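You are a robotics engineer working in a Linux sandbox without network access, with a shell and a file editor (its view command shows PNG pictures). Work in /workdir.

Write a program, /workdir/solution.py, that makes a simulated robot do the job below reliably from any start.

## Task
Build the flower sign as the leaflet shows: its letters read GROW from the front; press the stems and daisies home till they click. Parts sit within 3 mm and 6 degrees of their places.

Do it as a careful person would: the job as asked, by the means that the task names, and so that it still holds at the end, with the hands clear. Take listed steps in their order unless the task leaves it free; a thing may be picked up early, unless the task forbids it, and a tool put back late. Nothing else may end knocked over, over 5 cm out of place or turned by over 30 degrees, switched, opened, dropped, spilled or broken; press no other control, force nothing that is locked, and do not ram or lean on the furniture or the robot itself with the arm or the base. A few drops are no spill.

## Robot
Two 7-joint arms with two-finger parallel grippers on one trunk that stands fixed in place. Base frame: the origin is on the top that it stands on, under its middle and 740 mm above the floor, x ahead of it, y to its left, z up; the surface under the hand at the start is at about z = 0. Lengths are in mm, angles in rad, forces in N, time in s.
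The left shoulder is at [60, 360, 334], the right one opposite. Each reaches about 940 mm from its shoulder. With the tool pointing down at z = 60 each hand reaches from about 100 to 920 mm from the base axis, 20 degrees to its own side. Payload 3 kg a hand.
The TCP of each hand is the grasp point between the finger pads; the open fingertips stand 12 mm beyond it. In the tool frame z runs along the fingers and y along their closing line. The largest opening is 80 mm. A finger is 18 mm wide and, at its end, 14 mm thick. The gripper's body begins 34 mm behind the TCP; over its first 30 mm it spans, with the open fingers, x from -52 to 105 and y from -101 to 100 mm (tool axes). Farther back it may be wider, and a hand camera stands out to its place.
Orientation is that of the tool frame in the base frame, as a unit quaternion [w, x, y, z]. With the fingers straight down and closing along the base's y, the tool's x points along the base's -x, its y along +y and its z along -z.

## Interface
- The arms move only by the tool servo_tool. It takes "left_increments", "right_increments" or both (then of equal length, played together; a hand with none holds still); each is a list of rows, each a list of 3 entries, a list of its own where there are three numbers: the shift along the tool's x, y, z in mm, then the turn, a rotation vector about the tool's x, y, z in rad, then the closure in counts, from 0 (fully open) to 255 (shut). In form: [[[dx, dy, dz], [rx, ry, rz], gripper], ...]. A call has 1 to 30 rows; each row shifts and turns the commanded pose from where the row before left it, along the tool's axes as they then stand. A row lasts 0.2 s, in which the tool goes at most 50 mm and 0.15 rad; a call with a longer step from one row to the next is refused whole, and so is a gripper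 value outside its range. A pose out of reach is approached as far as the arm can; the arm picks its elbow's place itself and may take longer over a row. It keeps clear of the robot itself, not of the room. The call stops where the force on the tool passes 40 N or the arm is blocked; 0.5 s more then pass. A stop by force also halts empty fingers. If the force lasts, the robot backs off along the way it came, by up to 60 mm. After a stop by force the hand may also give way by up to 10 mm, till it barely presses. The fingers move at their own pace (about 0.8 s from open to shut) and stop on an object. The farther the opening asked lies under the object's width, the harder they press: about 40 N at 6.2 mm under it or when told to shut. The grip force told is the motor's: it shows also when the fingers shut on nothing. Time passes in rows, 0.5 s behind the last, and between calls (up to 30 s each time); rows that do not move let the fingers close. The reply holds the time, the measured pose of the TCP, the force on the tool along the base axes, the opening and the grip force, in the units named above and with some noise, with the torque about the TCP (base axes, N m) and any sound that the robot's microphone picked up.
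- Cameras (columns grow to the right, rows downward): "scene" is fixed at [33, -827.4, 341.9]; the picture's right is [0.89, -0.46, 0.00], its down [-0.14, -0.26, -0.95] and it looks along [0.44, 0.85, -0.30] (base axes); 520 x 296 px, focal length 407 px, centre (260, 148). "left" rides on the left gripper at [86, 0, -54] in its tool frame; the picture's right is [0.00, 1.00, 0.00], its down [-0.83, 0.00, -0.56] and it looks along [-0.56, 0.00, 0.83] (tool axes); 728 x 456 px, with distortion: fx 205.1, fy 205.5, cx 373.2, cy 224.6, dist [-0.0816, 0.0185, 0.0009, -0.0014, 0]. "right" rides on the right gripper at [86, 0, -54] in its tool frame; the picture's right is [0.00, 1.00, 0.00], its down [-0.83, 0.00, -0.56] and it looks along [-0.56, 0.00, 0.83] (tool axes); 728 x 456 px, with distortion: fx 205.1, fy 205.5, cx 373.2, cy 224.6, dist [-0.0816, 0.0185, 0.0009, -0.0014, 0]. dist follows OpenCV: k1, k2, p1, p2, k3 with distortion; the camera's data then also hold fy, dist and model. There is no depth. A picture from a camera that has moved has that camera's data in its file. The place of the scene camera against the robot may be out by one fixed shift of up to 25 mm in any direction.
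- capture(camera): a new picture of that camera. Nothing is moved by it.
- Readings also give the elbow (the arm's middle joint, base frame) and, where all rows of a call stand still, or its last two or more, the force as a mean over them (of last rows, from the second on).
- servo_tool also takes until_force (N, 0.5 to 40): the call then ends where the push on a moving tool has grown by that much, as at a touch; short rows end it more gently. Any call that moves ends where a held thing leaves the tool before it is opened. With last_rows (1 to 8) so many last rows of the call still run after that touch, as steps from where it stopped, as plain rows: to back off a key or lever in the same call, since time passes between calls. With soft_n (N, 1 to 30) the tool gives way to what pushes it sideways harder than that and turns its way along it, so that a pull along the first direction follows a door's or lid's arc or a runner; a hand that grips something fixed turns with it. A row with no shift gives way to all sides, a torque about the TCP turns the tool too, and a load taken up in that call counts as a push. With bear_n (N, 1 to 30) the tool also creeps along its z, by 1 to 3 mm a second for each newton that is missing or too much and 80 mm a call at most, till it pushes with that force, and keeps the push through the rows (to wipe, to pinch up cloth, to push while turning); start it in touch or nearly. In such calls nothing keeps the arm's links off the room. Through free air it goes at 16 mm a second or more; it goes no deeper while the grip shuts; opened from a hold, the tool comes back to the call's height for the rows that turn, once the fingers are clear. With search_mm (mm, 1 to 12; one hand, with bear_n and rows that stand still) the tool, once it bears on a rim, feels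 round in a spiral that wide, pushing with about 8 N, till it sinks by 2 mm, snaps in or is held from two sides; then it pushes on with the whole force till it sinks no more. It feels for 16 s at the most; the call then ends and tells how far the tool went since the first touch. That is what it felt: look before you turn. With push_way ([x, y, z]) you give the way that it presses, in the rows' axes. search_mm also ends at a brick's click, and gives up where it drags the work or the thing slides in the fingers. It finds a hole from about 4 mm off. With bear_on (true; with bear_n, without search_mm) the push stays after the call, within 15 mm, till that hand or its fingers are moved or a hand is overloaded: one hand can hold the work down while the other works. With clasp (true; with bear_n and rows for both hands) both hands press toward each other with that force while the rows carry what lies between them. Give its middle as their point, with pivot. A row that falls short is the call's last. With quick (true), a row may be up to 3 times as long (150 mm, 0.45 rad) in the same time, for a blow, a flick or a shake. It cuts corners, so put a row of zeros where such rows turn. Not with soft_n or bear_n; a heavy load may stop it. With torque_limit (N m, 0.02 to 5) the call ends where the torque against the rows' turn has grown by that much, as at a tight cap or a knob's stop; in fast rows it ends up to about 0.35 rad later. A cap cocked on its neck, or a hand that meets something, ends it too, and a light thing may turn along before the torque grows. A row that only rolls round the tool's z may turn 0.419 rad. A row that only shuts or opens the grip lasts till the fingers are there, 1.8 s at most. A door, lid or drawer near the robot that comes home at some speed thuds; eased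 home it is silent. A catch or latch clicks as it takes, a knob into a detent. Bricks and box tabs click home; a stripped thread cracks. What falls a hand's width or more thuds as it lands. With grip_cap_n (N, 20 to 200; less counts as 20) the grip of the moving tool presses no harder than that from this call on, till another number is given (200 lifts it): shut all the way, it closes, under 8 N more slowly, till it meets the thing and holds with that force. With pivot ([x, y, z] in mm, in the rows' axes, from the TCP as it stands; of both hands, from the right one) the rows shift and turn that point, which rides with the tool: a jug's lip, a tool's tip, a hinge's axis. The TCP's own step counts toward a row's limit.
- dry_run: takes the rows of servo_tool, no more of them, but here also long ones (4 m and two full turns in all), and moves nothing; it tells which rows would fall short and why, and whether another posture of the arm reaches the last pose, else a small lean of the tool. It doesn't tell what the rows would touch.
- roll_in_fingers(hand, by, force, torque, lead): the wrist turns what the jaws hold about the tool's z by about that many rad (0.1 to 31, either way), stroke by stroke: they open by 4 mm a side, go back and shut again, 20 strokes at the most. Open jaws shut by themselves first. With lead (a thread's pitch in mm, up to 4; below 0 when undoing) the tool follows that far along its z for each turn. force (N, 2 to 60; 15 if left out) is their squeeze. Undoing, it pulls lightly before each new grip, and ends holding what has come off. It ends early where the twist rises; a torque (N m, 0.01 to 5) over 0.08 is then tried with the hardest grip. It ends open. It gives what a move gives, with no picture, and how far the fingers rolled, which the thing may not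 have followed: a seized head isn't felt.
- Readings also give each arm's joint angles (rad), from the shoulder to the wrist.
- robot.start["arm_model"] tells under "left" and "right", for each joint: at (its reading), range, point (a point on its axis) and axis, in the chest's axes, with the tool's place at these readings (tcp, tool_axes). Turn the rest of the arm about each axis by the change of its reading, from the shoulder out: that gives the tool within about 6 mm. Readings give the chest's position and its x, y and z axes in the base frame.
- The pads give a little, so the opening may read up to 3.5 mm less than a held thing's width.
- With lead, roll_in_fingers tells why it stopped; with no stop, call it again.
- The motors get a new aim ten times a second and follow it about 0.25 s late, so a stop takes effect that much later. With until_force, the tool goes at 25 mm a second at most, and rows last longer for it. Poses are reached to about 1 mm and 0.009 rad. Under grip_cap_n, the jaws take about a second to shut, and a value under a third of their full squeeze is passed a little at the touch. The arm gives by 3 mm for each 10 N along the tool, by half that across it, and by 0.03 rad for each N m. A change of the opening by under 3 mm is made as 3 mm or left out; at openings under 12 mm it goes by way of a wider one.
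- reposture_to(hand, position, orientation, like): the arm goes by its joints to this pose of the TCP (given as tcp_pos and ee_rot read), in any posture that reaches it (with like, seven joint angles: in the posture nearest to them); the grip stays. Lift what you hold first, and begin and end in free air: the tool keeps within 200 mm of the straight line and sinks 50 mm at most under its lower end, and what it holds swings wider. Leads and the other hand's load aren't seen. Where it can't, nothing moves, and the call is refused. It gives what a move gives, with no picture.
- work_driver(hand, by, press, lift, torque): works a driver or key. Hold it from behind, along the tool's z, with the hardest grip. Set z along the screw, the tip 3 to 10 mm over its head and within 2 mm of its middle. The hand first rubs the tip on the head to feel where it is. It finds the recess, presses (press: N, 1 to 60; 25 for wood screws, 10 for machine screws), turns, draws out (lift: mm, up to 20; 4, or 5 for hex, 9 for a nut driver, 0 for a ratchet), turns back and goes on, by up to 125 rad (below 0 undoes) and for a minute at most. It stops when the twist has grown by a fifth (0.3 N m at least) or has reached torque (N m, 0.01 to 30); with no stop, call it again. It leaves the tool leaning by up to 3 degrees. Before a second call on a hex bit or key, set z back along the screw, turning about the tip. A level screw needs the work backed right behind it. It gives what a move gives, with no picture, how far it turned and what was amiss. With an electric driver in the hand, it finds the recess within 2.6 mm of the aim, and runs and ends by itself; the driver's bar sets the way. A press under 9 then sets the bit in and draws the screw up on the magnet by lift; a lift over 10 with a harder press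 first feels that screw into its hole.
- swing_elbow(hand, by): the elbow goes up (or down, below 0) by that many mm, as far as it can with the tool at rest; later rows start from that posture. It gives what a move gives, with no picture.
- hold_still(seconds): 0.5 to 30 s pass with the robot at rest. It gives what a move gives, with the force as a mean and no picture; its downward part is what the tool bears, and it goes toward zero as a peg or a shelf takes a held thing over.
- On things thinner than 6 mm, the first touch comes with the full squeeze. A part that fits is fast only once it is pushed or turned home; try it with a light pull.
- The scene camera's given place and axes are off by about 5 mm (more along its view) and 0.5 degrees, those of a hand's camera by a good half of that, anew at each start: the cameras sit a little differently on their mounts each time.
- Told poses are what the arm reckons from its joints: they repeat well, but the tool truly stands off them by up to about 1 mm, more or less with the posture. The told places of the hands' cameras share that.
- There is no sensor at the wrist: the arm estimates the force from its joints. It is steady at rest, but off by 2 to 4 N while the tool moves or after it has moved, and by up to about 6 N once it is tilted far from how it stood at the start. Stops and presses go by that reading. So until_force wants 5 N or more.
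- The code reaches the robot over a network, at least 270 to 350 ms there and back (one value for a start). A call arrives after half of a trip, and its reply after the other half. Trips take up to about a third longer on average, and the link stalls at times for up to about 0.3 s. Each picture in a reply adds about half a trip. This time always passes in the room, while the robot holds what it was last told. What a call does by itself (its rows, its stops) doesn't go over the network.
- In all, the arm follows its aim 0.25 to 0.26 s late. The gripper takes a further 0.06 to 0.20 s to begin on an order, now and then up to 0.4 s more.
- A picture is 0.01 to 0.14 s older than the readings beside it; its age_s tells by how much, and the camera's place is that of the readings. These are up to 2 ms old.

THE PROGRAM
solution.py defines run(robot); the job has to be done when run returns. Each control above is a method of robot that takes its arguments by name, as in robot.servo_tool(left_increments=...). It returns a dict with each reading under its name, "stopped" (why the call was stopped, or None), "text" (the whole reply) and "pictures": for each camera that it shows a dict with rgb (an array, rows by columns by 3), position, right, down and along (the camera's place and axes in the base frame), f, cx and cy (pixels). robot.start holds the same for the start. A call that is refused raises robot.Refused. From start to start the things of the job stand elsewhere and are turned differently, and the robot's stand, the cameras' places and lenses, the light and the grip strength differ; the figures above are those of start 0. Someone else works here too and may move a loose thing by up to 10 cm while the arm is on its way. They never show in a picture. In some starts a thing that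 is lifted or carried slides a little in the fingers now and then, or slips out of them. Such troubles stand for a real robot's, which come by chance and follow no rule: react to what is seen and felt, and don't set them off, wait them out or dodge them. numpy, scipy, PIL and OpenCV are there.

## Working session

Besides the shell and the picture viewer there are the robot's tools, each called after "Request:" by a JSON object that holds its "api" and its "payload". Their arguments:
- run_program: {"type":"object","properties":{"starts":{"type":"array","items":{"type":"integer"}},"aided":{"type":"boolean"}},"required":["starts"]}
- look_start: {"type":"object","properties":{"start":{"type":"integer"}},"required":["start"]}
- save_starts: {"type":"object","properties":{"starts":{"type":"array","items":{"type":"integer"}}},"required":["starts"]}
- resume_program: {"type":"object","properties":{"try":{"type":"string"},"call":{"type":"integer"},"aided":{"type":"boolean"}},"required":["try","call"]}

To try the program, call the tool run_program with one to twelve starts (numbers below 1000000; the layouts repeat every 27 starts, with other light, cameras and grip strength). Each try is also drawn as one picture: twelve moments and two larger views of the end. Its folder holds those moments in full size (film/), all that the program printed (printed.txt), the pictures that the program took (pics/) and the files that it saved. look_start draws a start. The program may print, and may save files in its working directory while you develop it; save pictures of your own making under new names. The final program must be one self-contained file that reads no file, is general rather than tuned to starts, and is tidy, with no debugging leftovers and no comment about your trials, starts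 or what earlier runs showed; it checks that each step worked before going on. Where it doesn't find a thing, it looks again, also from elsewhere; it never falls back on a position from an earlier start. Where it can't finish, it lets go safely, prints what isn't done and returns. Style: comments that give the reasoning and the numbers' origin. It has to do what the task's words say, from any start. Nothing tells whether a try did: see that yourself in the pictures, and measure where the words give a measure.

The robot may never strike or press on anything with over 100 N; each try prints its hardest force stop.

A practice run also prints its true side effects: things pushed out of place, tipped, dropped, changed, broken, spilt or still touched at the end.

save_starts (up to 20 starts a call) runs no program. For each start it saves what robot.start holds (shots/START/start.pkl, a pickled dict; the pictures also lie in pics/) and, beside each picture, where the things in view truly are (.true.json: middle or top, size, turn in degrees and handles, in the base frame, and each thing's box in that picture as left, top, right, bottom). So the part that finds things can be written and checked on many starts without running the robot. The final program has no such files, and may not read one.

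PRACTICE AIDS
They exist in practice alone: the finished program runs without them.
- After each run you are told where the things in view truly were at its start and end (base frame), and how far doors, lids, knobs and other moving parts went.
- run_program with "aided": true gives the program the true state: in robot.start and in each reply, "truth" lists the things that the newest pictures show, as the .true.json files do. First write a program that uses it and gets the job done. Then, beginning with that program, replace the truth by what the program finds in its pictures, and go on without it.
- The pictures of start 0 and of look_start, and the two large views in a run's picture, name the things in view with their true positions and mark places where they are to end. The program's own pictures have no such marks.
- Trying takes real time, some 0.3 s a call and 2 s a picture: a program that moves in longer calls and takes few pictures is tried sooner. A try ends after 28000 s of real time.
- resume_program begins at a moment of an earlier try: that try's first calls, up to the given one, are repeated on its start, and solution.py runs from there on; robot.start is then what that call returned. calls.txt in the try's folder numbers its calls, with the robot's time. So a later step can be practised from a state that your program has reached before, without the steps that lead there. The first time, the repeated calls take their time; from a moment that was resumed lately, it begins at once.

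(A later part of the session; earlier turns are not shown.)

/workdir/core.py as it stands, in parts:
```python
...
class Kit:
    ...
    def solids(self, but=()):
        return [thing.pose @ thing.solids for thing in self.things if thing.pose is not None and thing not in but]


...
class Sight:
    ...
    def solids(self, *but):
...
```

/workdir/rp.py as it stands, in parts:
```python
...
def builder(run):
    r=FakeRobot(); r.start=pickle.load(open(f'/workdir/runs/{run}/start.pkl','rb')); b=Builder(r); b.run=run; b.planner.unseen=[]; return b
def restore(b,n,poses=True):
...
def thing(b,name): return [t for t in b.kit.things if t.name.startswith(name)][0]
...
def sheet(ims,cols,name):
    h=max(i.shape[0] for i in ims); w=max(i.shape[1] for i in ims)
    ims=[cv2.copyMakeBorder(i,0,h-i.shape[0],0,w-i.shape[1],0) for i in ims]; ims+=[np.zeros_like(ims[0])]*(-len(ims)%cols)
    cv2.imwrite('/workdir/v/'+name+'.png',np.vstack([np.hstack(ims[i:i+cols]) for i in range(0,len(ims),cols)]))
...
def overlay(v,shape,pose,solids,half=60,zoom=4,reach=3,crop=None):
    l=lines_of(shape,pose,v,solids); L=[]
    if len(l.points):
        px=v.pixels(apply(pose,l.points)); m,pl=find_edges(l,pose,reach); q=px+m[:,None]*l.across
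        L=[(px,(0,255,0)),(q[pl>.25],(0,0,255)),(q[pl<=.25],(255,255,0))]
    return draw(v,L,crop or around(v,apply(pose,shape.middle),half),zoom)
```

```bash
cd /workdir; cat src/72_search.py src/75_sight.py; cat t_plan.py t44.py rp.py; cat lg.sh lq.sh lf.sh
```

```text
class ColourSearch:
    """Looks for the poses at which a shape's main colour shows in the pictures."""

    def __init__(self, shape, views, solids, is_possible):
        self.shape, self.views, self.is_possible, self.random = shape, views, is_possible, np.random.default_rng(0)
        colours = shape.colours[shape.probe_faces]
        colour = np.bincount(colours).argmax()
        self.probes, self.normals = shape.probes[colours == colour], shape.normals[shape.probe_faces[colours == colour]]
        self.ranges = [view.range_map(solids) for view in views]
        self.evidence = []
        for view in views:
            # A wide stretch of the colour, such as the floor or the table top, counts for nothing.
            shown = view.colour_maps[colour].astype(np.float32) / 200
            width = int(3.5 * shape.radius * view.focal[0] / max(view.pose[2, 3], 100))
            self.evidence.append(shown - 0.25 - 0.75 * cv2.blur(shown, (width, width)))

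    def seeds(self, rests, count):
        """Poses, each one of the rests turned and shifted on the table, with a probe on a likely pixel."""
        found = []
        for view, evidence, ranges in zip(self.views, self.evidence, self.ranges):
            likely = np.argwhere(evidence > 0.1)
            rows, columns = likely[self.random.integers(len(likely), size=count if len(likely) else 0)].T
            poses = spins(360)[self.random.integers(360, size=len(rows))] @ self.random.choice(rests, len(rows))
            probes = (poses[:, :3, :3] @ self.random.choice(self.probes, len(rows))[..., None])[..., 0] + poses[:, :3, 3]
            rays, eye = view.rays(np.column_stack([columns, rows])), view.pose[:3, 3]
            far = (probes[:, 2] - eye[2]) / np.minimum(rays[:, 2], -1e-3)
            poses[:, :2, 3] += (eye + far[:, None] * rays - probes)[:, :2]
            found.append(poses[(far > 0) & (far < ranges[rows, columns])])
        found = np.concatenate(found)
        return found[self.is_possible(found)]

    def scores(self, poses):
        points = self.probes @ poses[:, :3, :3].transpose(0, 2, 1) + poses[:, None, :3, 3]
        normals = self.normals @ poses[:, :3, :3].transpose(0, 2, 1)
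        total = np.zeros(len(poses))
        for view, evidence, ranges in zip(self.views, self.evidence, self.ranges):
            to_eye, pixels = view.pose[:3, 3] - points, view.pixels(points)
            far = norm(to_eye)
            weights = np.maximum(0, dot(normals, to_eye)) / far ** 2
            total += np.sum(weights * sample(evidence, pixels) * view.frames(pixels) * (far < sample(ranges, pixels) + 3), axis=1)
        return total * self.is_possible(poses)

    def distinct(self, poses, scores, count):
        """The best poses that put the shape at clearly different places."""
        order = np.argsort(-scores)[:400]
        order = order[scores[order] > 0]
        marks = self.probes[::7] @ poses[order, :3, :3].transpose(0, 2, 1) + poses[order, None, :3, 3]
        middles, sizes = marks.mean(axis=1), marks.std(axis=1)
        open_ones, chosen = np.ones(len(order), bool), []
        while open_ones.any() and len(chosen) < count:
            i = np.argmax(open_ones)
            chosen.append(order[i])
            open_ones &= norm(middles - middles[i]) + 2 * norm(sizes - sizes[i]) > 0.2 * self.shape.radius + 2
        return poses[chosen]

    def jostled(self, poses, freedom, step):
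        """The poses, each shifted and turned about the shape's middle by about so many of its radii."""
        poses = np.array(poses)
        twists = self.random.normal(size=(len(poses), 6)) * freedom * step
        turned = Rotation.from_rotvec(1.5 * twists[:, 3:]).as_matrix() @ poses[:, :3, :3]
        poses[:, :3, 3] += self.shape.radius * twists[:, :3] + (poses[:, :3, :3] - turned) @ self.shape.middle
        poses[:, :3, :3] = turned
        return poses

    def climb(self, poses, freedom, count):
        """The best few poses near the given ones, by random steps that get shorter."""
        for keep, step in ((4 * count, 0.2), (4 * count, 0.12), (2 * count, 0.08), (2 * count, 0.05), (count, 0.03), (count, 0.02)):
            poses = self.distinct(poses, self.scores(poses), keep) if len(poses) else poses
            if not len(poses):
                break
            trials = np.concatenate([poses[None], [self.jostled(poses, freedom, step) for _ in range(24)]])
            best = self.scores(trials.reshape(-1, 4, 4)).reshape(len(trials), -1).argmax(axis=0)
            poses = trials[best, np.arange(len(poses))]
        return poses


# --------------------------------------------------------------------------------------------
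# Knowing where the things are.
# --------------------------------------------------------------------------------------------

# A true pose has a match of 0.3 to 0.7, as not every edge has contrast; a wrong one under 0.2.
FOUND, CLEARLY_FOUND = 0.23, 0.38
FLAT, FREE = np.array([1.0, 1, 0, 0, 0, 1]), np.ones(6)
RESTING = np.array([8, 8, 0.3, 0.015, 0.015, 0.2])  # a part leans a little in its holder
STANDING = np.array([25, 25, 0.01, 1e-4, 1e-4, 0.5])
# A thing that was measured before is amended by little, so that one poor picture does not spoil that.
UNMOVED, NUDGED = np.array([[0.7, 0.7, 0.01, 1e-4, 1e-4, 0.004], [4, 4, 0.01, 1e-4, 1e-4, 0.025]])
ANYHOW = np.array([8, 8, 8, 0.3, 0.3, 0.3])
# Between flat pads a part can only slide along them and pitch about the closing line (tool axes).
HELD = np.array([0.8, 0.15, 0.3, 0.005, 0.012, 0.005])
# A stem's distance is hard to see before it is taken, and a daisy may be turned any way.
HELD_SLACK = {"stem": [0.7, 0, 0, 0, 0.013, 0], "daisy": [0, 0, 0, 0, 0, 0.1]}
SLID = np.array([5, 0.3, 5, 0.02, 0.3, 0.02])
# How a thing that stands still may seem to have moved, from the errors of the told tool pose.
SEEMING = np.array([1.5, 1.5, 0.5, 0.002, 0.002, 0.005])
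NEAR_REACHES = (14, 7, 4, 2)
NOTHING = Fit(None, 0.0, 0, None)


def best_of(fits):
    return max(fits, key=lambda found: found.match, default=NOTHING)


def kept_unless_beaten(kept, other):
    return other if other.match > 1.1 * kept.match + 0.02 else kept


class Sight:
    def __init__(self, kit, arms):
        self.kit, self.arms = kit, arms

    def solids(self, *but):
        for arm in self.arms:
            if arm.part is not None:
                arm.part.pose = arm.pose @ arm.hold
        for part in self.kit.parts:
            if part.fitted and self.kit.plinth.pose is not None:
                part.pose = self.kit.plinth.pose @ part.seat
        return self.kit.solids(but=but)

    def looks(self, thing):
        """The shapes that tell a thing, each with what may hide it. Where little shows of the plinth, its parts help."""
        yield thing.shape, self.solids(thing)
        borne = tuple(part for part in self.kit.letters + self.kit.stems if part.fitted)
        if thing is self.kit.plinth and borne:
            yield self.kit.sign_with(borne), self.solids(thing, *borne)

    def fit(self, thing, pose, views, spreads, reaches=None, **options):
        """A fit whose match is marked down where few lines back it, or where it is free to tilt."""
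        reaches, best = reaches or ((8, 4, 2) if isinstance(thing, Part) else (20, 12, 7, 4, 2)), None
        for shape, solids in self.looks(thing):
            if best is None or best.match < CLEARLY_FOUND:
                found = fit(shape, pose, views, solids, spreads, reaches, **options)
                found = found._replace(match=found.match * min(1, found.length / 60) * (0.88 if spreads is ANYHOW else 1))
                best = best_of([best or found, found])
        return best

    def find(self, thing, views, near=None, radius=np.inf):
        """The best fit that the pictures offer for the thing. Its own pose is not used."""
        # A stem would readily fit the edges of the other one, so that is given a wide berth.
        others = [part.pose @ column(20, part.length) for part in self.kit.stems if thing in self.kit.stems
                  and part is not thing and part.pose is not None]
        hiding = list(self.looks(thing))[-1][1]
        solids = np.concatenate([FEET, FIXED, *hiding, *others])

        def is_possible(poses):
            middles = poses[:, :3] @ [*thing.shape.middle, 1]
            free = ball_gaps(np.pad(middles, ((0, 0), (0, 1))), solids).min(axis=0) > 2
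            within = (middles[:, 0] > -130) & (middles[:, 0] < 720) & (np.abs(middles[:, 1]) < 1000)
            return free & within & (near is None or norm((middles - near)[:, :2]) < radius)

        def best_from(poses, spreads):
            fits = [self.fit(thing, pose @ twin, views, spreads) for pose in poses for twin in thing.twins]
            return best_of(found for found in fits if is_possible(found.pose[None])[0])

        search = ColourSearch(thing.shape, views, hiding, is_possible)
        stages = [(thing.rests, FLAT, STANDING)]
        if isinstance(thing, Part):
            # It stands as it should, has fallen onto the table, or lies on or against something.
            on_top = [shift(z=up) @ rest for rest in thing.rests for up in (0, (HOLDER_TOP + PLINTH_TOP) / 2)]
            stages = [(thing.rests[:1], FLAT, RESTING), (thing.rests[1:], FLAT, RESTING), (on_top, FREE, ANYHOW)]
        results = []
        for rests, freedom, spreads in stages:
            best = best_from(search.climb(search.seeds(np.array(rests), 900), freedom, 5), spreads)
            # Colour places a thing only roughly, and the fit may then have caught the wrong edges.
            for step in (0.2, 0.15, 0.1):
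                if 0.5 * FOUND < best.match < 1.15 * CLEARLY_FOUND:
                    best = best_of([best, best_from(search.jostled([best.pose] * (6 // len(thing.twins)), freedom, step), spreads)])
            results.append(best)
            if best.match > CLEARLY_FOUND:
                break
        return best_of(results)

    def calibrate(self, views):
        """Finds the plinth, and from it and the pads where the cameras sit. Returns whether it did."""
        plinth = self.kit.plinth
        plinth.pose = self.find(plinth, views).pose
        if plinth.pose is not None:
            calibrate(self.arms, views, self.kit, [plinth], (16, 10, 6, 3, 2, 2))
            found = best_of(self.fit(plinth, plinth.pose @ twin, views, STANDING, (3, 2)) for twin in plinth.twins)
            plinth.pose = found.pose if found.match > CLEARLY_FOUND else None
        return plinth.pose is not None

    def find_lost(self, views):
        """Looks for all that has no pose, the plainest things first."""
        kit = self.kit
        # The holders look alike, and the W is nearly as blue as the table: they need a hint.
        hints = {kit.letter_holder: (kit.letters, 75), kit.flower_holder: (kit.stems, 75), kit.letters[3]: (kit.letters, 150)}
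        for thing in [kit.leaflet, kit.plinth, *kit.letters[:3], *kit.stems, *hints, *kit.pots, *kit.daisies]:
            near, radius = None, np.inf
            if thing in hints:
                loose = [part.middle() for part in hints[thing][0] if part.pose is not None and not part.fitted]
                if thing.last_pose is not None:
                    near, radius = thing.middle(), 250
                elif loose:
                    near, radius = np.mean(loose, axis=0), hints[thing][1]
            if thing.pose is None and (near is not None or thing not in hints):
                found = self.find(thing, views, near, radius)
                if isinstance(thing, Part) and thing.last_pose is not None and kit.plinth.pose is not None:
                    found = best_of([found, self.fit_at_seat(thing, views)])  # it may have slipped into its place
                if found.match > FOUND:
                    thing.pose, thing.inspected = found.pose, False

    def refit(self, thing, views):
        """The fit from where the thing is thought to be."""
        if not isinstance(thing, Part):
            return kept_unless_beaten(*(self.fit(thing, thing.pose, views, spreads, NEAR_REACHES) for spreads in (UNMOVED, NUDGED)))
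        twins = thing.twins if thing in self.kit.daisies else [np.eye(4)]
        return best_of(self.fit(thing, thing.pose @ twin, views, RESTING, NEAR_REACHES) for twin in twins)

    def confirm(self, thing, view):
        """Measures anew where a thing is. If it has moved, so may others: it is then given as lost."""
        found = self.refit(thing, [view])
        if found.match < FOUND or norm(apply(found.pose, thing.shape.middle) - thing.middle()) > 8:
            thing.lose()
            raise Trouble(f"the {thing.name} does not show at its place")
        thing.pose = found.pose

    def lose_moved(self, views):
        """Has those things lost that should show in the pictures, and don't do so at their place."""
        held = [arm.part for arm in self.arms]
        for thing in self.kit.things:
            if thing.pose is not None and thing not in held and not getattr(thing, "fitted", False):
                found = self.refit(thing, views)
                moved_by = norm(apply(found.pose, thing.shape.middle) - thing.middle())
                if found.length > 60 and (found.match < 0.8 * FOUND or moved_by > 4 + 0.06 * thing.shape.radius):
                    thing.lose()

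    def from_here(self, thing, view):
        """A thing's pose as one picture has it, taking on the error of the told tool pose there."""
        found = self.fit(thing, thing.pose, [view], SEEMING, (7, 4, 2), held=True)
        return found.pose if found.match > FOUND else thing.pose

    def measure_hold(self, arm, view):
        """Measures how the part sits in the fingers. Returns whether it showed there at all.

        One picture tells the distance poorly, so the hold is taken to be as it was gripped, with
        small amends, unless it has plainly slid.
        """
        part = arm.part
        frame = view.tool @ turn(np.arctan2(arm.hold[0, 2], arm.hold[2, 2]) * Y)  # z along the part
        twins, slack = part.twins if part.kind == "daisy" else spins(1), HELD_SLACK.get(part.kind, 0)

        def fit_from(spreads, slide=0.0, pitch=0.0):
            starts = view.tool @ shift(z=slide) @ turn(pitch * Y) @ arm.gripped @ twins
            return best_of(fit(part.shape, start, [view], self.solids(part), spreads + slack, NEAR_REACHES, frame, held=True)
                           for start in starts)

        kept, slid = fit_from(HELD), fit_from(SLID)
        if max(kept.match, slid.match) < CLEARLY_FOUND:
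            slid = best_of([slid] + [fit_from(SLID, slide, pitch) for slide in (0, 8) for pitch in np.linspace(-1, 1, 10)])
        found = kept_unless_beaten(kept, slid)
        if found.match > FOUND:
            arm.hold = inv(view.tool) @ found.pose
            arm.gripped = arm.hold if found is slid else arm.gripped
        return found.match > FOUND

    def fit_at_seat(self, part, views):
        """The fit at a part's seat. A letter is taken to face the wrong way only if that fits clearly better."""
        spreads = [1.5, 1.5, 1.5, 0.03, 0.03, 0.03 if part.kind == "letter" else 0.15]
        right, *turned = (self.fit(part, self.kit.plinth.pose @ part.seat @ twin, views, spreads, (6, 3, 2)) for twin in part.twins)
        return best_of([right] + [found for found in turned if part.kind != "letter" or found.match > 1.15 * right.match])

    def is_seated(self, part, pose, within=3.0):
        """By the task's measure: within 3 mm and 6 degrees of its place."""
        seat = self.kit.plinth.pose @ part.seat
        distance, angle = apart(nearest(seat @ part.spins, pose), pose)
        tilt = np.arccos(min(1, pose[2, 2]))
        return distance < within and (angle if part.kind == "letter" else tilt) < np.radians(6)

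    def shows_seated(self, part, views):
        found = self.fit_at_seat(part, views)
        return found.match > FOUND and self.is_seated(part, found.pose)

    def bare_table(self, views):
        """Points of the table top round which the pictures show nothing else for a hand's width."""
        points = np.array([(x, y, 0.0) for x in range(0, 700, 40) for y in range(-880, 900, 40)])
        patch = np.concatenate([spins(16) @ [radius, 0, 0, 0] for radius in (0, 15, 30, 45, 60)])[:, :3]
        bare = np.zeros(len(points), bool)
        for view in views:
            pixels = view.pixels(points[:, None] + patch)
            bare |= np.all(view.frames(pixels) & (sample(view.colour_maps[COLOUR_NUMBER["table"]], pixels) > 40), axis=1)
        return points[bare]


import time,glob,sys,pickle
exec(''.join(open(f).read() for f in sorted(glob.glob('src/[0-7]*.py')))+open('truthkit.py').read())
np.set_printoptions(precision=2,suppress=True,linewidth=200)
class Fake: pass
def planner(s):
    r=Fake(); r.start=pickle.load(open(f'shots/{s}/start.pkl','rb')); kit=Kit(); arms={x:Arm(r,x) for x in SIDES}
    set_truth(kit,layout_truth(s)); P=Planner(kit,arms,Sight(kit,list(arms.values())))
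    P.unseen=[]
    pts=np.array([t.pose[:2,3] for t in kit.things if t.pose is not None]+[FOOT[x][:2,3] for x in SIDES],np.float32); hull=cv2.convexHull(pts)
    P.bare_table=np.array([(x,y,0) for x in range(0,700,40) for y in range(-900,900,40) if cv2.pointPolygonTest(hull,(x,y),True)>-40],float)
    return P
def desc(t): return '%s%s%.0f%s %.1f'%(t.side[0],'w' if t.grasp.width>50 else '',np.degrees(np.arcsin(t.grasp.pose[2,0])),'@' if abs(t.grasp.pose[0,3])>9 else '',t.cost)
if __name__=='__main__':
  for s in map(int,sys.argv[1].split(',')):
    P=planner(s); kit=P.kit; t0=time.time(); out=[]
    for step in kit.steps:
        todo=[p for p in step if p.pose is not None]
        if not todo: continue
        try: todo=P.order(todo)
        except Trouble as e:
            out.append('**%s**'%[p.name for p in todo])
            for p in todo: p.pose=p.last_pose
        for part in todo:
            for n in range(3):
                take=P.take(part)
                if take is None: out.append('**%s**'%part.name); part.fitted=True; break
                part.pose=pose_of(take.spot); part.fitted=take.spot.is_seat
                out.append(part.name[:1]+part.name[12:13]+' '+desc(take)+('' if part.fitted else ' RELAY'+(take.spot.base.name[0] if take.spot.base else '')))
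                if part.fitted: break
    print(s,' | '.join(out),'%.0fs'%(time.time()-t0),[p.name for p in kit.things if p.pose is None] or '',flush=True)
from t_plan import *
def why(P,part,pose,grasps):
  for side in SIDES:
    for grasp in grasps:
        works = part.levelled(pose) @ part.spins @ grasp.pose; works = works[works[:, 2, 2] < 0.1]
        if not len(works): continue
        room = P.room(side, but=[part], clear_of=pose[:3, 3]); hand=hand_boxes(openings_for(grasp)[-1])
        g=drum_slack(works,hand)+SELF_GAP; h=room.hand_gap(works,hand)
        up=np.min([room.hand_gap(shift(z=u)@works,hand) for u in range(0,200,20)],axis=0)
        ok=(g>SELF_GAP)&(up>WORK_GAP); best=-99; n=0
        if ok.any():
            q,c=postures_for(side,works[ok]); q=q[joint_room(q).min(axis=1)>JOINT_MARGIN]; n=len(q)
            if n: best=room.arm_slack(q[:1500],hand).max()
        st=P.station(side,part,pose,grasp)
        print(side[0],'lean %.0f'%np.degrees(np.arcsin(grasp.pose[2,0])),'guard ok',(g>SELF_GAP).sum(),'best hand gap %.1f, with way up %.1f'%(h[g>SELF_GAP].max(initial=-99),up[g>SELF_GAP].max(initial=-99)),'n',ok.sum(),'postures',n,'slack %.1f'%best,st and round(st.cost,1))
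if __name__=='__main__':
  for s in (15,17):
    P=planner(s); kit=P.kit
    for p in kit.parts[:8]: p.fitted=True
    print(s,[p.pose[:3,3] for p in kit.daisies],pose_of(P.seat(kit.daisies[0]))[:3,3])
    why(P,kit.daisies[0],kit.daisies[0].pose,kit.daisies[0].grasps)
  P=planner(23); kit=P.kit
  for p in kit.parts[:6]: p.fitted=True
  print(pose_of(P.seat(kit.pots[0]))[:3,3],kit.plinth.pose[:3,3],np.degrees(heading(kit.plinth.pose)),kit.leaflet.pose[:3,3],np.degrees(heading(kit.leaflet.pose)))
  why(P,kit.pots[0],pose_of(P.seat(kit.pots[0])),kit.pots[0].grasps[5:])
"""offline replay of dev runs"""
import pickle,glob,time,sys,os
exec(''.join(open(f).read() for f in sorted(glob.glob('/workdir/src/[0-9]*.py'))))
np.set_printoptions(precision=2,suppress=True,linewidth=200)
class FakeRobot:
    class Refused(Exception): pass
def builder(run):
    r=FakeRobot(); r.start=pickle.load(open(f'/workdir/runs/{run}/start.pkl','rb')); b=Builder(r); b.run=run; b.planner.unseen=[]; return b
def restore(b,n,poses=True):
    st=pickle.load(open(f'/workdir/runs/{b.run}/view%03d.pkl'%n,'rb')); T={t.name:t for t in b.kit.things}
    for s,a in b.arms.items():
        for k,v in st['arms'][s].items(): setattr(a,k,v)
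        a.part=a.part and T[a.part]
    if poses:
        for t in b.kit.things: t.pose=st['poses'][t.name]
        for p in b.kit.parts: p.fitted=p.name in st['fitted']
    v=View(st['pic'],b.arms[st['side']],b.sight.arms); v.st=st; v.n=n; return v
def nviews(run): return len(glob.glob(f'/workdir/runs/{run}/view*.pkl'))
def thing(b,name): return [t for t in b.kit.things if t.name.startswith(name)][0]
def desc(t): return '%s%s%.0f%s %.1f'%(t.side[0],'w' if t.grasp.width>50 else '',np.degrees(np.arcsin(t.grasp.pose[2,0])),'@' if abs(t.grasp.pose[0,3])>9 else '',t.cost)
def sheet(ims,cols,name):
    h=max(i.shape[0] for i in ims); w=max(i.shape[1] for i in ims)
    ims=[cv2.copyMakeBorder(i,0,h-i.shape[0],0,w-i.shape[1],0) for i in ims]; ims+=[np.zeros_like(ims[0])]*(-len(ims)%cols)
    cv2.imwrite('/workdir/v/'+name+'.png',np.vstack([np.hstack(ims[i:i+cols]) for i in range(0,len(ims),cols)]))
def draw(view,L=(),crop=None,zoom=1):
    im=view.rgb[:,:,::-1].astype(np.uint8); x0,y0,x1,y1=crop or (0,0,728,456)
    im=cv2.resize(im[y0:y1,x0:x1],None,fx=zoom,fy=zoom,interpolation=cv2.INTER_CUBIC)
    for px,col in L:
        for u in px: cv2.circle(im,(int(((u[0]-x0+.5)*zoom-.5)*8),int(((u[1]-y0+.5)*zoom-.5)*8)),5,col,-1,cv2.LINE_AA,3)
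    return im
def around(view,pt,half):
    c=view.pixels(np.array(pt)[None])[0]; x=int(np.clip(c[0]-half,0,728-2*half)); y=int(np.clip(c[1]-half,0,456-2*half)); return x,y,x+2*half,y+2*half
def overlay(v,shape,pose,solids,half=60,zoom=4,reach=3,crop=None):
    l=lines_of(shape,pose,v,solids); L=[]
    if len(l.points):
        px=v.pixels(apply(pose,l.points)); m,pl=find_edges(l,pose,reach); q=px+m[:,None]*l.across
        L=[(px,(0,255,0)),(q[pl>.25],(0,0,255)),(q[pl<=.25],(255,255,0))]
    return draw(v,L,crop or around(v,apply(pose,shape.middle),half),zoom)
#!/bin/bash
# usage: lg.sh run [sed range] ; compact log
sed 's/ q \[[^]]*\]//; s/_increments//; s/until_force/uf/; s/{.every row is in reach.: ..}/ok/' /workdir/runs/$1/log.txt | sed -n "${2:-1,\$}p" | cut -c1-${3:-200}
#!/bin/bash
# usage: lq.sh run from to : log between call numbers, with joints
a=$(grep -n "^  #$2 " /workdir/runs/$1/log.txt | head -1 | cut -d: -f1); b=$(grep -n "^  #$3 " /workdir/runs/$1/log.txt | head -1 | cut -d: -f1)
sed -n "$a,${b:-\$}p" /workdir/runs/$1/log.txt | sed "s/reposture_to {'hand': '\(.\)[a-z]*'} REFUSED.*/REF \1/; s/{'hand': '\(.\)[a-z]*'}/\1/; s/_increments//; s/until_force/uf/; s/{.every row is in reach.: ..}/ok/" | cut -c1-${4:-230}
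#!/bin/bash
# usage: lf.sh run 'start regex' nlines [occurrence] [width]
a=$(grep -n "$2" /workdir/runs/$1/log.txt | sed -n "${4:-1}p" | cut -d: -f1)
sed -n "$a,$((a+$3))p" /workdir/runs/$1/log.txt | sed "s/reposture_to {'hand': '\(.\)[a-z]*'} REFUSED.*/REF \1/; s/{'hand': '\(.\)[a-z]*'}/\1/; s/_increments//; s/until_force/uf/; s/ q \[[^]]*\]//; s/'stopped': .stopped in row [0-9]* ([a-z]* hand): the force on the tool changed[^}]*measured one./STOP/; s/'stopped': .stopped in row [0-9]* ([a-z]* hand): the force on the tool changed.*readings[^\"]*\"/STOP/; s/^ *//; s/  */ /g" | grep -v "dry . {'every\|^here" | cut -c1-${5:-170}
```

```bash
cd /workdir; grep -n "===\|PRINT\|ORDER" runs/031_start111/log.txt | cut -c1-150 | head -40; ./lf.sh 031_start111 'TAKE long stem' 60 1 190
```

```text
72:ORDER ['G', 'O', 'W', 'R'] 29s
73:=== TAKE G r-12 cost 2.4 RELAY real 577
91:=== PUT G ('spot', 'plinth', array([28.,  0., 28.]))
112:=== DONE
113:=== TAKE G r0@ cost 1.3  real 683
129:=== PUT G seat
160:=== DONE
161:=== TAKE O l24 cost 1.6  real 797
180:=== PUT O seat
215:=== DONE
216:=== TAKE W l12 cost 0.9  real 957
235:=== PUT W seat
262:=== DONE
263:=== TAKE R l55 cost 3.7 RELAY real 1070
280:=== PUT R ('spot', 'letter holder', array([-47., -35.,  21.]))
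301:=== DONE
302:=== TAKE R r24 cost 1.8  real 1150
320:=== PUT R seat
351:=== DONE
364:ORDER ['long stem', 'short stem'] 1s
365:=== TAKE long stem r0 cost 0.8  real 1307
380:=== PUT long stem seat
535:PRINT Setback: the long stem did not go in
536:=== PUT long stem seat
690:PRINT Setback: the long stem did not go in
691:=== PUT long stem ('spot', 'flower holder', array([40., 40.,  8.]))
708:PRINT Setback: the right hand ended 3 mm from its aim (stopped in row 3 (right hand): the force on the tool changed by as much as was asked; the c
709:=== PUT long stem ('spot', 'flower holder', array([40., 40.,  8.]))
730:PRINT Setback: the long stem did not go all the way down
731:=== PUT long stem ('spot', 'flower holder', array([40., 40.,  8.]))
754:PRINT Setback: the long stem did not go all the way down
755:=== PUT long stem ('spot', 'flower holder', array([40., 40.,  8.]))
765:PRINT Setback: the right hand ended 1 mm from its aim (stopped in row 3 (right hand): the force on the tool changed by as much as was asked; the c
766:=== PUT long stem ('spot', 'flower holder', array([40., 40.,  8.]))
776:PRINT Setback: the right hand ended 1 mm from its aim (stopped in row 3 (right hand): the force on the tool changed by as much as was asked; the c
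777:=== PUT long stem ('spot', 'flower holder', array([40., 40.,  8.]))
799:PRINT Setback: the long stem did not go all the way down
800:=== PUT long stem ('spot', 'flower holder', array([40., 40.,  8.]))
821:PRINT Setback: the long stem did not go all the way down
822:=== PUT long stem ('spot', 'flower holder', array([40., 40.,  8.]))
=== TAKE long stem r0 cost 0.8 real 1307
station 0.4 opening +9 [-0.54 -0.78 1.17 2.83 0.93 0.94 1.53]
#268 593.0 servo {'right': 1} [150.6 141.3 219.6] F [ 0. -1.2 0.9] w 16.5 0.0 
#269 595.7 repos r [ 359.8 -206.3 185.7] F [-1.8 2. -0.4] w 16.5 0.0 dq 0.03 
#271 view051 right
refit long stem m 0.65 n 121 moved [ 0.1 -0.1 -0. ] err [-0.2 -0.7 -0.5] tilt 0.2/0
#273 600.7 servo {'right': 3, 'uf': 12} [ 359.7 -205.7 145.8] F [-1.9 0.4 0.2] w 16.5 0.0 
#275 view052 right
refit long stem m 0.67 n 174 moved [ 0.3 -0.4 0. ] err [ 0.1 -1.1 -0.5] tilt 0.4/0
#276 604.6 servo {'right': 2, 'uf': 12} [ 360.2 -205.9 121.3] F [-2.7 1.4 1. ] w 16.5 0.0 
#278 view053 right
refit long stem m 0.71 n 190 moved [-0.1 0.1 0.1] err [ 0. -1. -0.4] tilt 0.6/0
#279 607.8 servo {'right': 1} [ 360.1 -206. 121. ] F [-2.8 1.1 0.8] w 7.0 41.4 
#280 609.9 servo {'right': 6} [ 359.5 -206.2 185.7] F [-1.5 -0.9 -1.3] w 6.7 40.5 
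=== PUT long stem seat
station 0.4 opening +9 [ 0.65 0.75 0.79 1.58 -0.59 1.06 -0.64]
#281 612.8 repos r [ 477.4 -194.8 408.8] F [-2.2 -2.2 -0.9] w 6.7 41.5 dq 0.02 
#282 616.5 repos r [244.4 309.3 220.2] F [-1.3 0.4 0.9] w 6.7 40.8 dq 0.01 
#283 618.1 repos r [257.4 302.9 191. ] F [-1.1 0.4 0.4] w 6.7 40.6 dq 0.04 
#285 view054 right
hold long stem True m [0.51 0.52] foot moved [ 0.2 -0.3 0. ] pitch 0.2 err [ 1.4 0.1 16.5] tilt 0.4/1
refit plinth m 0.41 n 115 moved [ 0.1 -0. -0. ] err [ 1.3 -0.1 -0. ] tilt 0.0/0 dyaw -0.1
#287 624.3 servo {'right': 5, 'uf': 12} [229.3 309.8 150.6] F [-3.6 0.2 0.9] w 6.7 40.6 
#289 view055 right
hold long stem True m [0.5 0.53] foot moved [ 0.8 -0.7 0. ] pitch 0.4 err [ 1.3 0.1 15.4] tilt 0.2/1
refit plinth m 0.36 n 392 moved [-0.1 -0.2 0. ] err [ 1.2 -0.3 -0. ] tilt 0.0/0 dyaw -0.2
#290 627.5 servo {'right': 1, 'uf': 12} [229.7 309.7 144.8] F [-1.8 -0.9 2.6] w 6.7 40.3 
#291 629.9 servo {'right': 16, 'uf': 6} [229.5 310.2 143.2] F [-1.4 0.1 2.5] w 6.7 41.2 {'stopped': "stopped in row 8 (right hand): the force on the tool changed by as much as was asked; the
DIP long stem x -0.88 y -0.81 z 17.0 of 15.0 stop 
#292 631.1 servo {'right': 2} [229. 310.1 147.9] F [-1.1 -0.5 -1.7] w 6.7 40.8 
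#293 632.4 servo {'right': 1, 'uf': 12} [229.4 309.2 145.2] F [-0.5 0.7 2.5] w 6.7 40.9 
#294 635.0 servo {'right': 16, 'uf': 6} [229.6 309.9 143.1] F [-0.4 0.1 3.4] w 6.7 40.7 {'stopped': "stopped in row 9 (right hand): the force on the tool changed by as much as was asked; the
DIP long stem x 0.62 y -0.27 z 16.9 of 15.0 stop 
#295 636.2 servo {'right': 2} [229.7 310.1 147.5] F [-0.5 -1.2 -1. ] w 6.7 40.5 
#296 637.3 servo {'right': 1, 'uf': 12} [228.9 309.7 146.4] F [-0.4 -1. -0.8] w 6.7 41.2 
#297 640.0 servo {'right': 16, 'uf': 6} [228.7 309.9 143.1] F [-3. -0.5 1.2] w 6.7 40.7 {'stopped': "stopped in row 9 (right hand): the force on the tool changed by as much as was asked; the
DIP long stem x 0.06 y 0.43 z 16.9 of 15.0 stop 
#298 641.2 servo {'right': 2} [229. 309.9 147.9] F [-2.3 -0.6 -1.3] w 6.7 41.1 
#299 642.3 servo {'right': 1, 'uf': 12} [228.1 309.7 146.3] F [-1.7 0.8 -0.7] w 6.7 41.2 
#300 644.9 servo {'right': 16, 'uf': 6} [228.4 310.1 143.1] F [-2.4 -0.7 2.7] w 6.7 40.8 {'stopped': "stopped in row 8 (right hand): the force on the tool changed by as much as was asked; th
DIP long stem x -0.80 y 1.03 z 16.9 of 15.0 stop 
#301 646.2 servo {'right': 2} [228.4 310.2 147.8] F [-1.4 -0.9 1.4] w 6.7 40.9 
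#302 647.2 servo {'right': 1, 'uf': 12} [228.4 310.1 146.5] F [ 0.1 -1.7 1. ] w 6.7 41.3 
#303 649.9 servo {'right': 16, 'uf': 6} [228.6 310.4 143.2] F [0.6 1. 3.1] w 6.7 40.4 {'stopped': "stopped in row 9 (right hand): the force on the tool changed by as much as was asked; the c
DIP long stem x -1.39 y -0.33 z 17.0 of 15.0 stop 
#304 651.1 servo {'right': 2} [228.3 310.4 147.4] F [-0.7 1.7 -0.8] w 6.7 40.9 
#305 652.2 servo {'right': 1, 'uf': 12} [230.1 308.9 147.2] F [-3.1 2.7 0. ] w 6.7 41.1 
#306 654.4 servo {'right': 16, 'uf': 6} [230. 309. 143.] F [-2.8 -0.2 3.1] w 6.7 41.5 {'stopped': "stopped in row 7 (right hand): the force on the tool changed by as much as was asked; the c
DIP long stem x 1.48 y -0.23 z 16.8 of 15.0 stop 
#307 655.7 servo {'right': 2} [230.2 308.9 148.2] F [-2.7 -0.6 -0.2] w 6.7 41.0 
#308 656.7 servo {'right': 1, 'uf': 12} [228.8 309.5 146.3] F [-0.2 0.1 -0.7] w 6.7 41.2 
#309 658.9 servo {'right': 16, 'uf': 6} [228.7 310.6 143.2] F [-2.1 0.9 3.1] w 6.7 41.3 {'stopped': "stopped in row 6 (right hand): the force on the tool changed by as much as was asked; the
DIP long stem x -0.58 y -0.20 z 17.0 of 15.0 stop 
#310 660.1 servo {'right': 2} [229. 310.3 147.7] F [-0.5 -0.5 -1.4] w 6.7 40.7 
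#311 661.2 servo {'right': 1, 'uf': 12} [229.4 308.9 146.8] F [-0.4 2.6 -0.2] w 6.7 40.9 
#312 663.9 servo {'right': 16, 'uf': 6} [229.6 309. 142.9] F [-2.4 -0.5 1.5] w 6.7 41.6 {'stopped': "stopped in row 9 (right hand): the force on the tool changed by as much as was asked; the
DIP long stem x 0.90 y 1.00 z 16.7 of 15.0 stop 
```

```bash
cd /workdir; grep -h "hold .*stem" runs/031_*/log.txt runs/030_*/log.txt | awk '{print}' | sed 's/.*hold//' | cut -c1-120 | awk 'NR%3==0' | head -50
cat > t70.py <<'E'
from rp import *
b=builder('031_start111'); ims=[]
for n in (53,54,55):
    v=restore(b,n); p=thing(b,'long'); a=b.arms['right']
    pose=p.pose if a.part is None else a.pose@a.hold
    ims.append(overlay(v,p.shape,pose,b.sight.solids(p),crop=(300,130,450,330),zoom=4))
sheet(ims,3,'a')
E
timeout 100 python3 t70.py
```

```text
 long stem True m [0.5 0.5] foot moved [ 3.1 -1.3 -0. ] pitch 1.4 err [ 1.8 -1.6 15.8] tilt 0.9/1
 long stem True m [0.48 0.5 ] foot moved [ 1.  -0.9  0. ] pitch 0.5 err [ 0.9 -0.5 15.9] tilt 0.4/1
 long stem True m [0.48 0.49] foot moved [ 2.1 -0.8 -0. ] pitch 1.1 err [ 3.1 -0.8 15.7] tilt 0.7/2
 long stem True m [0.46 0.51] foot moved [-0.8 -0.4  0. ] pitch -0.1 err [ 0.1  0.5 15.1] tilt 0.4/2
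 long stem True m [0.51 0.55] foot moved [-0.3 -0.3  0. ] pitch 0.1 err [ 0.5 -0.5 14.2] tilt 0.4/1
 long stem True m [0.46 0.5 ] foot moved [ 0.  -0.2  0. ] pitch 0.1 err [-0.6 -0.5 12.3] tilt 0.9/2
 long stem True m [0.47 0.51] foot moved [ 0.5 -0.4  0. ] pitch 0.3 err [-0.5  0.2 12.4] tilt 0.2/0
 long stem True m [0.48 0.55] foot moved [ 4.5 -0.5  3.7] pitch 3.2 err [-0.3 -0.4  8.5] tilt 2.9/0
 long stem True m [0.6  0.62] foot moved [0.1 0.1 0. ] pitch 0.1 err [-0.1 -0.6  8.6] tilt 0.3/3
 long stem True m [0.57 0.59] foot moved [-1.1  0.4  0.1] pitch -0.3 err [ 1.3 -1.1  9.3] tilt 0.4/4
 long stem True m [0.51 0.52] foot moved [-1.   0.5  0.1] pitch -0.3 err [0.3 0.7 9.7] tilt 0.3/4
 short stem True m [0.62 0.63] foot moved [-1.  -0.1 -0.1] pitch 0.3 err [0.1 0.1 0.3] tilt 0.3/0
 pot for the long stem True m [0.72 0.72] foot moved [ 0.3 -0.   0.6] pitch 0.0 err [0.8 0.3 0.1] tilt 0.2/1
 pot for the short stem True m [0.69 0.7 ] foot moved [ 0.  -0.   0.2] pitch 0.3 err [-0.7 -0.5 -0.1] tilt 0.3/1
 short stem True m [0.68 0.68] foot moved [ 0.6  0.  -0. ] pitch 0.5 err [-1.4 -1.3  0.1] tilt 0.3/1
 long stem True m [0.73 0.73] foot moved [-1.1 -0.   0.2] pitch 0.0 err [-0.4 -0.4 -0. ] tilt 0.2/0
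 short stem True m [0.69 0.69] foot moved [-0.8 -0.1 -0. ] pitch -0.1 err [-0.5  0.5  0.1] tilt 0.2/1
 pot for the long stem True m [0.73 0.72] foot moved [ 0.5 -0.   0.5] pitch -0.0 err [-0.4 -0.1  0.4] tilt 0.3/0
 pot for the short stem True m [0.69 0.69] foot moved [ 0.  -0.  -0.1] pitch -0.0 err [-0.6 -0.6  0. ] tilt 0.3/0
 short stem True m [0.63 0.62] foot moved [ 0.2 -0.1 -0. ] pitch 0.3 err [ 0.6 -1.4  0.2] tilt 0.4/1
 pot for the long stem True m [0.75 0.75] foot moved [ 0.5 -0.1  0.5] pitch -0.1 err [ 0.9 -0.1 -0.4] tilt 0.1/0
 pot for the short stem True m [0.67 0.69] foot moved [1.1 0.  1. ] pitch 0.0 err [0.4 0.2 0.6] tilt 0.1/0
 long stem True m [0.61 0.6 ] foot moved [ 0.6 -0.1  0.2] pitch 0.4 err [ 0.4 -0.2 -0.2] tilt 0.2/1
 pot for the long stem True m [0.69 0.68] foot moved [-0.2  0.  -0. ] pitch -0.0 err [1.  0.9 0.8] tilt 0.1/1
 pot for the short stem True m [0.66 0.64] foot moved [-0.1  0.   0. ] pitch -0.0 err [-0.2 -0.7  0.4] tilt 0.2/1
 short stem True m [0.6 0.6] foot moved [ 0.9 -0.1 -0. ] pitch 0.7 err [-0.2  1.8  0.6] tilt 0.7/0
 long stem True m [0.58 0.58] foot moved [ 0.1 -0.1 -0.1] pitch 0.3 err [-0.1  1.  -0.1] tilt 0.1/1
 pot for the short stem True m [0.63 0.62] foot moved [-0.3  0.  -0.2] pitch 0.1 err [ 0.7 -0.1  0.6] tilt 0.5/1
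 pot for the long stem True m [0.67 0.67] foot moved [-0.1  0.  -0. ] pitch -0.0 err [0.2 0.5 0.2] tilt 0.1/0
 short stem True m [0.67 0.67] foot moved [ 0.1 -0.  -0. ] pitch 0.5 err [-0.7 -0.1  0.6] tilt 0.3/0
 pot for the long stem True m [0.68 0.68] foot moved [-0.2 -0.1 -0.1] pitch -0.0 err [-0.1 -0.3  0.3] tilt 0.2/0
 pot for the short stem True m [0.7  0.69] foot moved [-0.2 -0.  -0. ] pitch -0.0 err [-0.7 -0.4 -0.4] tilt 0.2/1
 long stem True m [0.78 0.8 ] foot moved [-1.6  0.1  0.5] pitch -0.5 err [ 1.4 -0.3  0.9] tilt 0.3/1
 pot for the long stem True m [0.06 0.42] foot moved [2.8 0.1 7. ] pitch 5.1 err [-1.4  2.1  2.5] tilt 5.0/1
 pot for the long stem True m [0.73 0.73] foot moved [-0.1 -0.   0. ] pitch -0.0 err [1.5 0.2 1.1] tilt 0.6/3
 pot for the short stem True m [0.69 0.69] foot moved [-0.1 -0.   0. ] pitch -0.1 err [ 0.3 -0.8  0.4] tilt 0.4/0
 long stem True m [0.59 0.61] foot moved [-0.6 -0.3 -0.3] pitch -0.2 err [ 0.5 -0.7 -0. ] tilt 0.1/0
 pot for the long stem True m [0.62 0.62] foot moved [-0.1 -0.  -0.1] pitch -0.0 err [0.4 0.3 0. ] tilt 0.2/1
 pot for the short stem True m [0.64 0.65] foot moved [ 0.  -0.   0.1] pitch 0.1 err [-0.2 -0.6 -0.2] tilt 0.0/1grep: runs/030_*/log.txt: No such file or directory
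```

View /workdir/v/a.png

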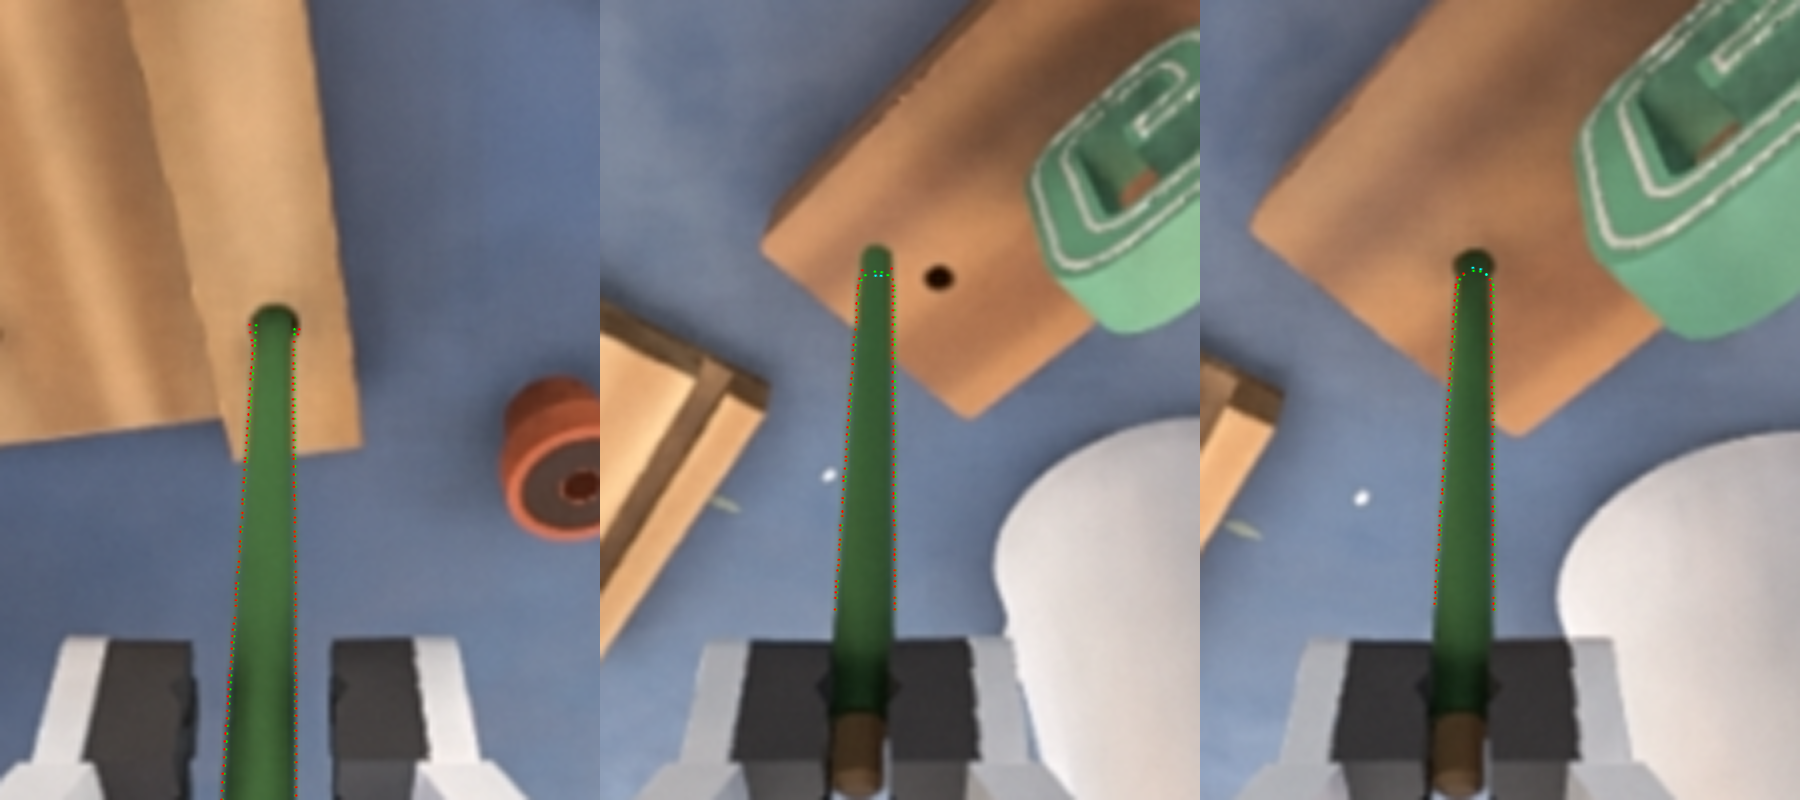

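```bash
cd /workdir; ls runs | sed 's/_start.*//' | sort | uniq -c | tail -22 | tr '\n' ' '; echo; for f in $(grep -l "slipped" runs/*/printed.txt); do d=$(dirname $f); echo "== $d: $(grep -c slipped $f) slips; $(tail -1 $f | cut -c1-100)"; [ -f $d/log.txt ] && grep -B3 "PRINT.*slipped" $d/log.txt | sed 's/ q \[[^]]*\]//' | cut -c1-170; done | head -120
```

```text
      1 010       3 011       1 012       1 013       1 014       1 015       1 016       1 017       2 018       6 019      12 020       4 021       2 022       2 023      12 024       1 025       1 026       1 027      12 028       2 029       2 030      12 031 
== runs/022_start27: 1 slips; Not in place: R, O, W, long stem, short stem, pot for the long stem, pot for the short stem, white d
   refit R m 0.51 n 81 moved [-0.2  0.5  0.1] err [0.3 1.8 0.3] tilt 0.4/0 dyaw -0.7
  #80 145.0 servo {'right_increments': 1} [314.  225.3  87.4] F [-2.4  0.7  2.3] w 17.7 35.5  
  #81 146.8 servo {'right_increments': 4} [313.6 225.  131.8] F [-2.3  1.4  0. ] w 0.0 28.0  {'stopped': 'stopped in row 4 (right hand): the held thing left the tool; the
PRINT Setback: the R slipped out of the fingers
== runs/024_start55: 1 slips; Not in place: white daisy, purple daisy
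   refit pot for the short stem m 0.73 n 223 moved [ 0.  -0.1  0.2] err [ 0.8 -1.3  0.4] tilt 0.7/0
  #327 580.9 servo {'left_increments': 1} [159.4  -2.3  28.8] F [-1.  -0.9  0. ] w 32.6 25.1  
  #328 583.3 servo {'left_increments': 8} [158.9  -1.7 150.8] F [-0.2 -1.1 -0.3] w 0.0 19.8  {'stopped': 'stopped in row 8 (left hand): the held thing left the tool; the 
PRINT Setback: the pot for the short stem slipped out of the fingers
== runs/024_start57: 1 slips; Not in place: W, long stem, short stem, pot for the long stem, pot for the short stem, white daisy, 
  #247 481.3 repos {'hand': 'left'} [519.2 360.1 567.2] F [ 1.1  0.4 -2.6] w 17.8 30.1 dq 0.01 
  #248 484.1 repos {'hand': 'left'} [411.5 129.7 249.6] F [ 0.4  2.  -0.8] w 17.8 30.1 dq 0.06 
  #249 485.7 repos {'hand': 'left'} [392.5 116.9 241.1] F [-0.7  2.5 -2. ] w 0.0 23.7 dq 1.07 {'stopped': 'stopped (left hand): the held thing left the tool; the commande
PRINT Setback: the W slipped out of the fingers
== runs/024_start60: 1 slips; The sign is built.
  #480 828.4 servo {'right_increments': 9, 'until_force': 22} [332.3  88.2 156.7] F [ 0.5  1.5 17. ] w 44.2 22.6  
PRESS 22 
  #481 831.5 servo {'right_increments': 9, 'until_force': 34} [331.9  84.6 136.3] F [ 1.7 -1.3  0.1] w 7.0 23.2  {'stopped': 'stopped in row 9 (right hand): the held thin
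PRINT Setback: the white daisy slipped out of the fingers
== runs/024_start61: 1 slips; Not in place: white daisy, purple daisy
  #224 410.6 repos {'hand': 'left'} [519.  360.5 566.5] F [ 0.5 -0.6  0. ] w 7.2 44.1 dq 0.01 
  #225 414.1 repos {'hand': 'left'} [459.3 543.3 277.2] F [ 1.2 -1.   0.7] w 7.2 43.9 dq 0.05 
  #226 416.4 repos {'hand': 'left'} [487.7 479.7 334.9] F [ 0.8 -0.9 -1.7] w 0.0 34.0 dq 1.01 {'stopped': 'stopped (left hand): the held thing left the tool; the commande
PRINT Setback: the short stem slipped out of the fingers
== runs/024_start72: 1 slips; The sign is built.
  #454 835.2 servo {'left_increments': 4} [ 133.6 -146.5   72.3] F [-1.  -2.   1.8] w 32.8 34.4  
=== PUT pot for the short stem seat
  #455 837.4 repos {'hand': 'left'} [ 116.5 -158.   113.6] F [-1.1 -3.5  1.4] w 0.0 27.4 dq 1.64 {'stopped': 'stopped (left hand): the held thing left the tool; the comma
PRINT Setback: the pot for the short stem slipped out of the fingers
== runs/024_start74: 1 slips; The sign is built.
   refit pot for the long stem m 0.35 n 180 moved [-0.7 -0.6  0.2] err [-0.8 -1.   0.4] tilt 2.1/0
  #399 752.0 servo {'right_increments': 1} [111.2 132.8  24.8] F [-0.1  1.1 -0.4] w 33.0 24.8  
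  #400 753.7 servo {'right_increments': 5} [112.5 132.4  88.8] F [-0.1  2.2 -0.5] w 22.9 0.0  {'stopped': 'stopped in row 5 (right hand): the held thing left the tool; th
PRINT Setback: the pot for the long stem slipped out of the fingers
== runs/028_start86: 1 slips; The sign is built.
   refit R m 0.52 n 88 moved [0.  0.3 0.1] err [0.2 0.2 0.3] tilt 0.9/0 dyaw -0.6
  #183 377.0 servo {'right_increments': 1} [265.3 305.5  87. ] F [-1.   0.5  0.7] w 17.7 26.0  
  #184 378.7 servo {'right_increments': 6} [270.9 303.1 131.2] F [-0.6  1.2 -0.1] w 0.0 20.3  {'stopped': 'stopped in row 5 (right hand): the held thing left the tool; th
PRINT Setback: the R slipped out of the fingers
== runs/031_start115: 2 slips; Not in place: G, R, O, W, long stem, short stem, pot for the long stem, pot for the short stem, whit
  #67 224.8 repos {'hand': 'left'} [259.4 582.7 390.8] F [-1.2  0.6 -2.2] w 17.6 29.9 dq 0.04 
  #68 227.7 repos {'hand': 'left'} [396.9 548.3 266.4] F [-0.7  0.  -2.8] w 17.6 29.8 dq 0.03 
  #69 230.2 repos {'hand': 'left'} [514.9 443.9 420. ] F [-0.8 -1.4  3.4] w 0.0 22.8 dq 0.37 {'stopped': 'stopped (left hand): the held thing left the tool; the commanded
PRINT Setback: the W slipped out of the fingers
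--
   refit W m 0.43 n 168 moved [-0.6 -0.2  0.1] err [ 4.3 -0.3  7.1] tilt 90.4/80 dyaw 62.7
  #119 366.1 servo {'left_increments': 1} [677.6 462.4  65.3] F [-1.1 -1.9  0.5] w 17.5 29.3  
  #120 368.0 servo {'left_increments': 5} [676.5 461.  111.3] F [-0.6  0.4  0.4] w 0.0 23.3  {'stopped': 'stopped in row 5 (left hand): the held thing left the tool; the 
PRINT Setback: the W slipped out of the fingers
== runs/031_start119: 2 slips; Not in place: G, long stem, short stem, pot for the long stem, pot for the short stem, white daisy, 
   refit G m 0.73 n 92 moved [ 0.2 -0.8  0.1] err [ 0.2 -0.1  0.3] tilt 1.6/2 dyaw -0.0
  #70 214.4 servo {'right_increments': 1} [359.2 401.6  87.7] F [-0.7 -2.1  1.2] w 17.8 24.0  
  #71 216.4 servo {'right_increments': 5} [358.9 402.7 131.9] F [-0.4 -1.8  0.9] w 0.0 16.7  {'stopped': 'stopped in row 5 (right hand): the held thing left the tool; the
PRINT Setback: the G slipped out of the fingers
--
   refit O m 0.56 n 101 moved [ 0.  -0.4  0.1] err [-0.1  0.1  0.2] tilt 1.2/2 dyaw -0.2
  #130 346.1 servo {'left_increments': 1} [269.4 482.   86.8] F [-1.1  0.2  0.7] w 17.8 23.8  
  #131 347.9 servo {'left_increments': 6} [278.  486.8 131.6] F [-1.9 -0.9  0.7] w 0.0 16.7  {'stopped': 'stopped in row 5 (left hand): the held thing left the tool; the 
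PRINT Setback: the O slipped out of the fingers
== runs/031_start130: 1 slips; The sign is built.
   refit pot for the short stem m 0.79 n 223 moved [-0.2 -0.6  0.1] err [-0.8  0.4  0.2] tilt 0.4/0
  #303 608.0 servo {'right_increments': 1} [ 422.2 -525.7   28.1] F [ 1.1 -2.5  2.6] w 34.0 29.9  
  #304 609.7 servo {'right_increments': 5} [ 423.  -525.4   73.9] F [ 1.5 -1.9  0.1] w 0.0 23.4  {'stopped': 'stopped in row 5 (right hand): the held thing left the tool;
PRINT Setback: the pot for the short stem slipped out of the fingers
```

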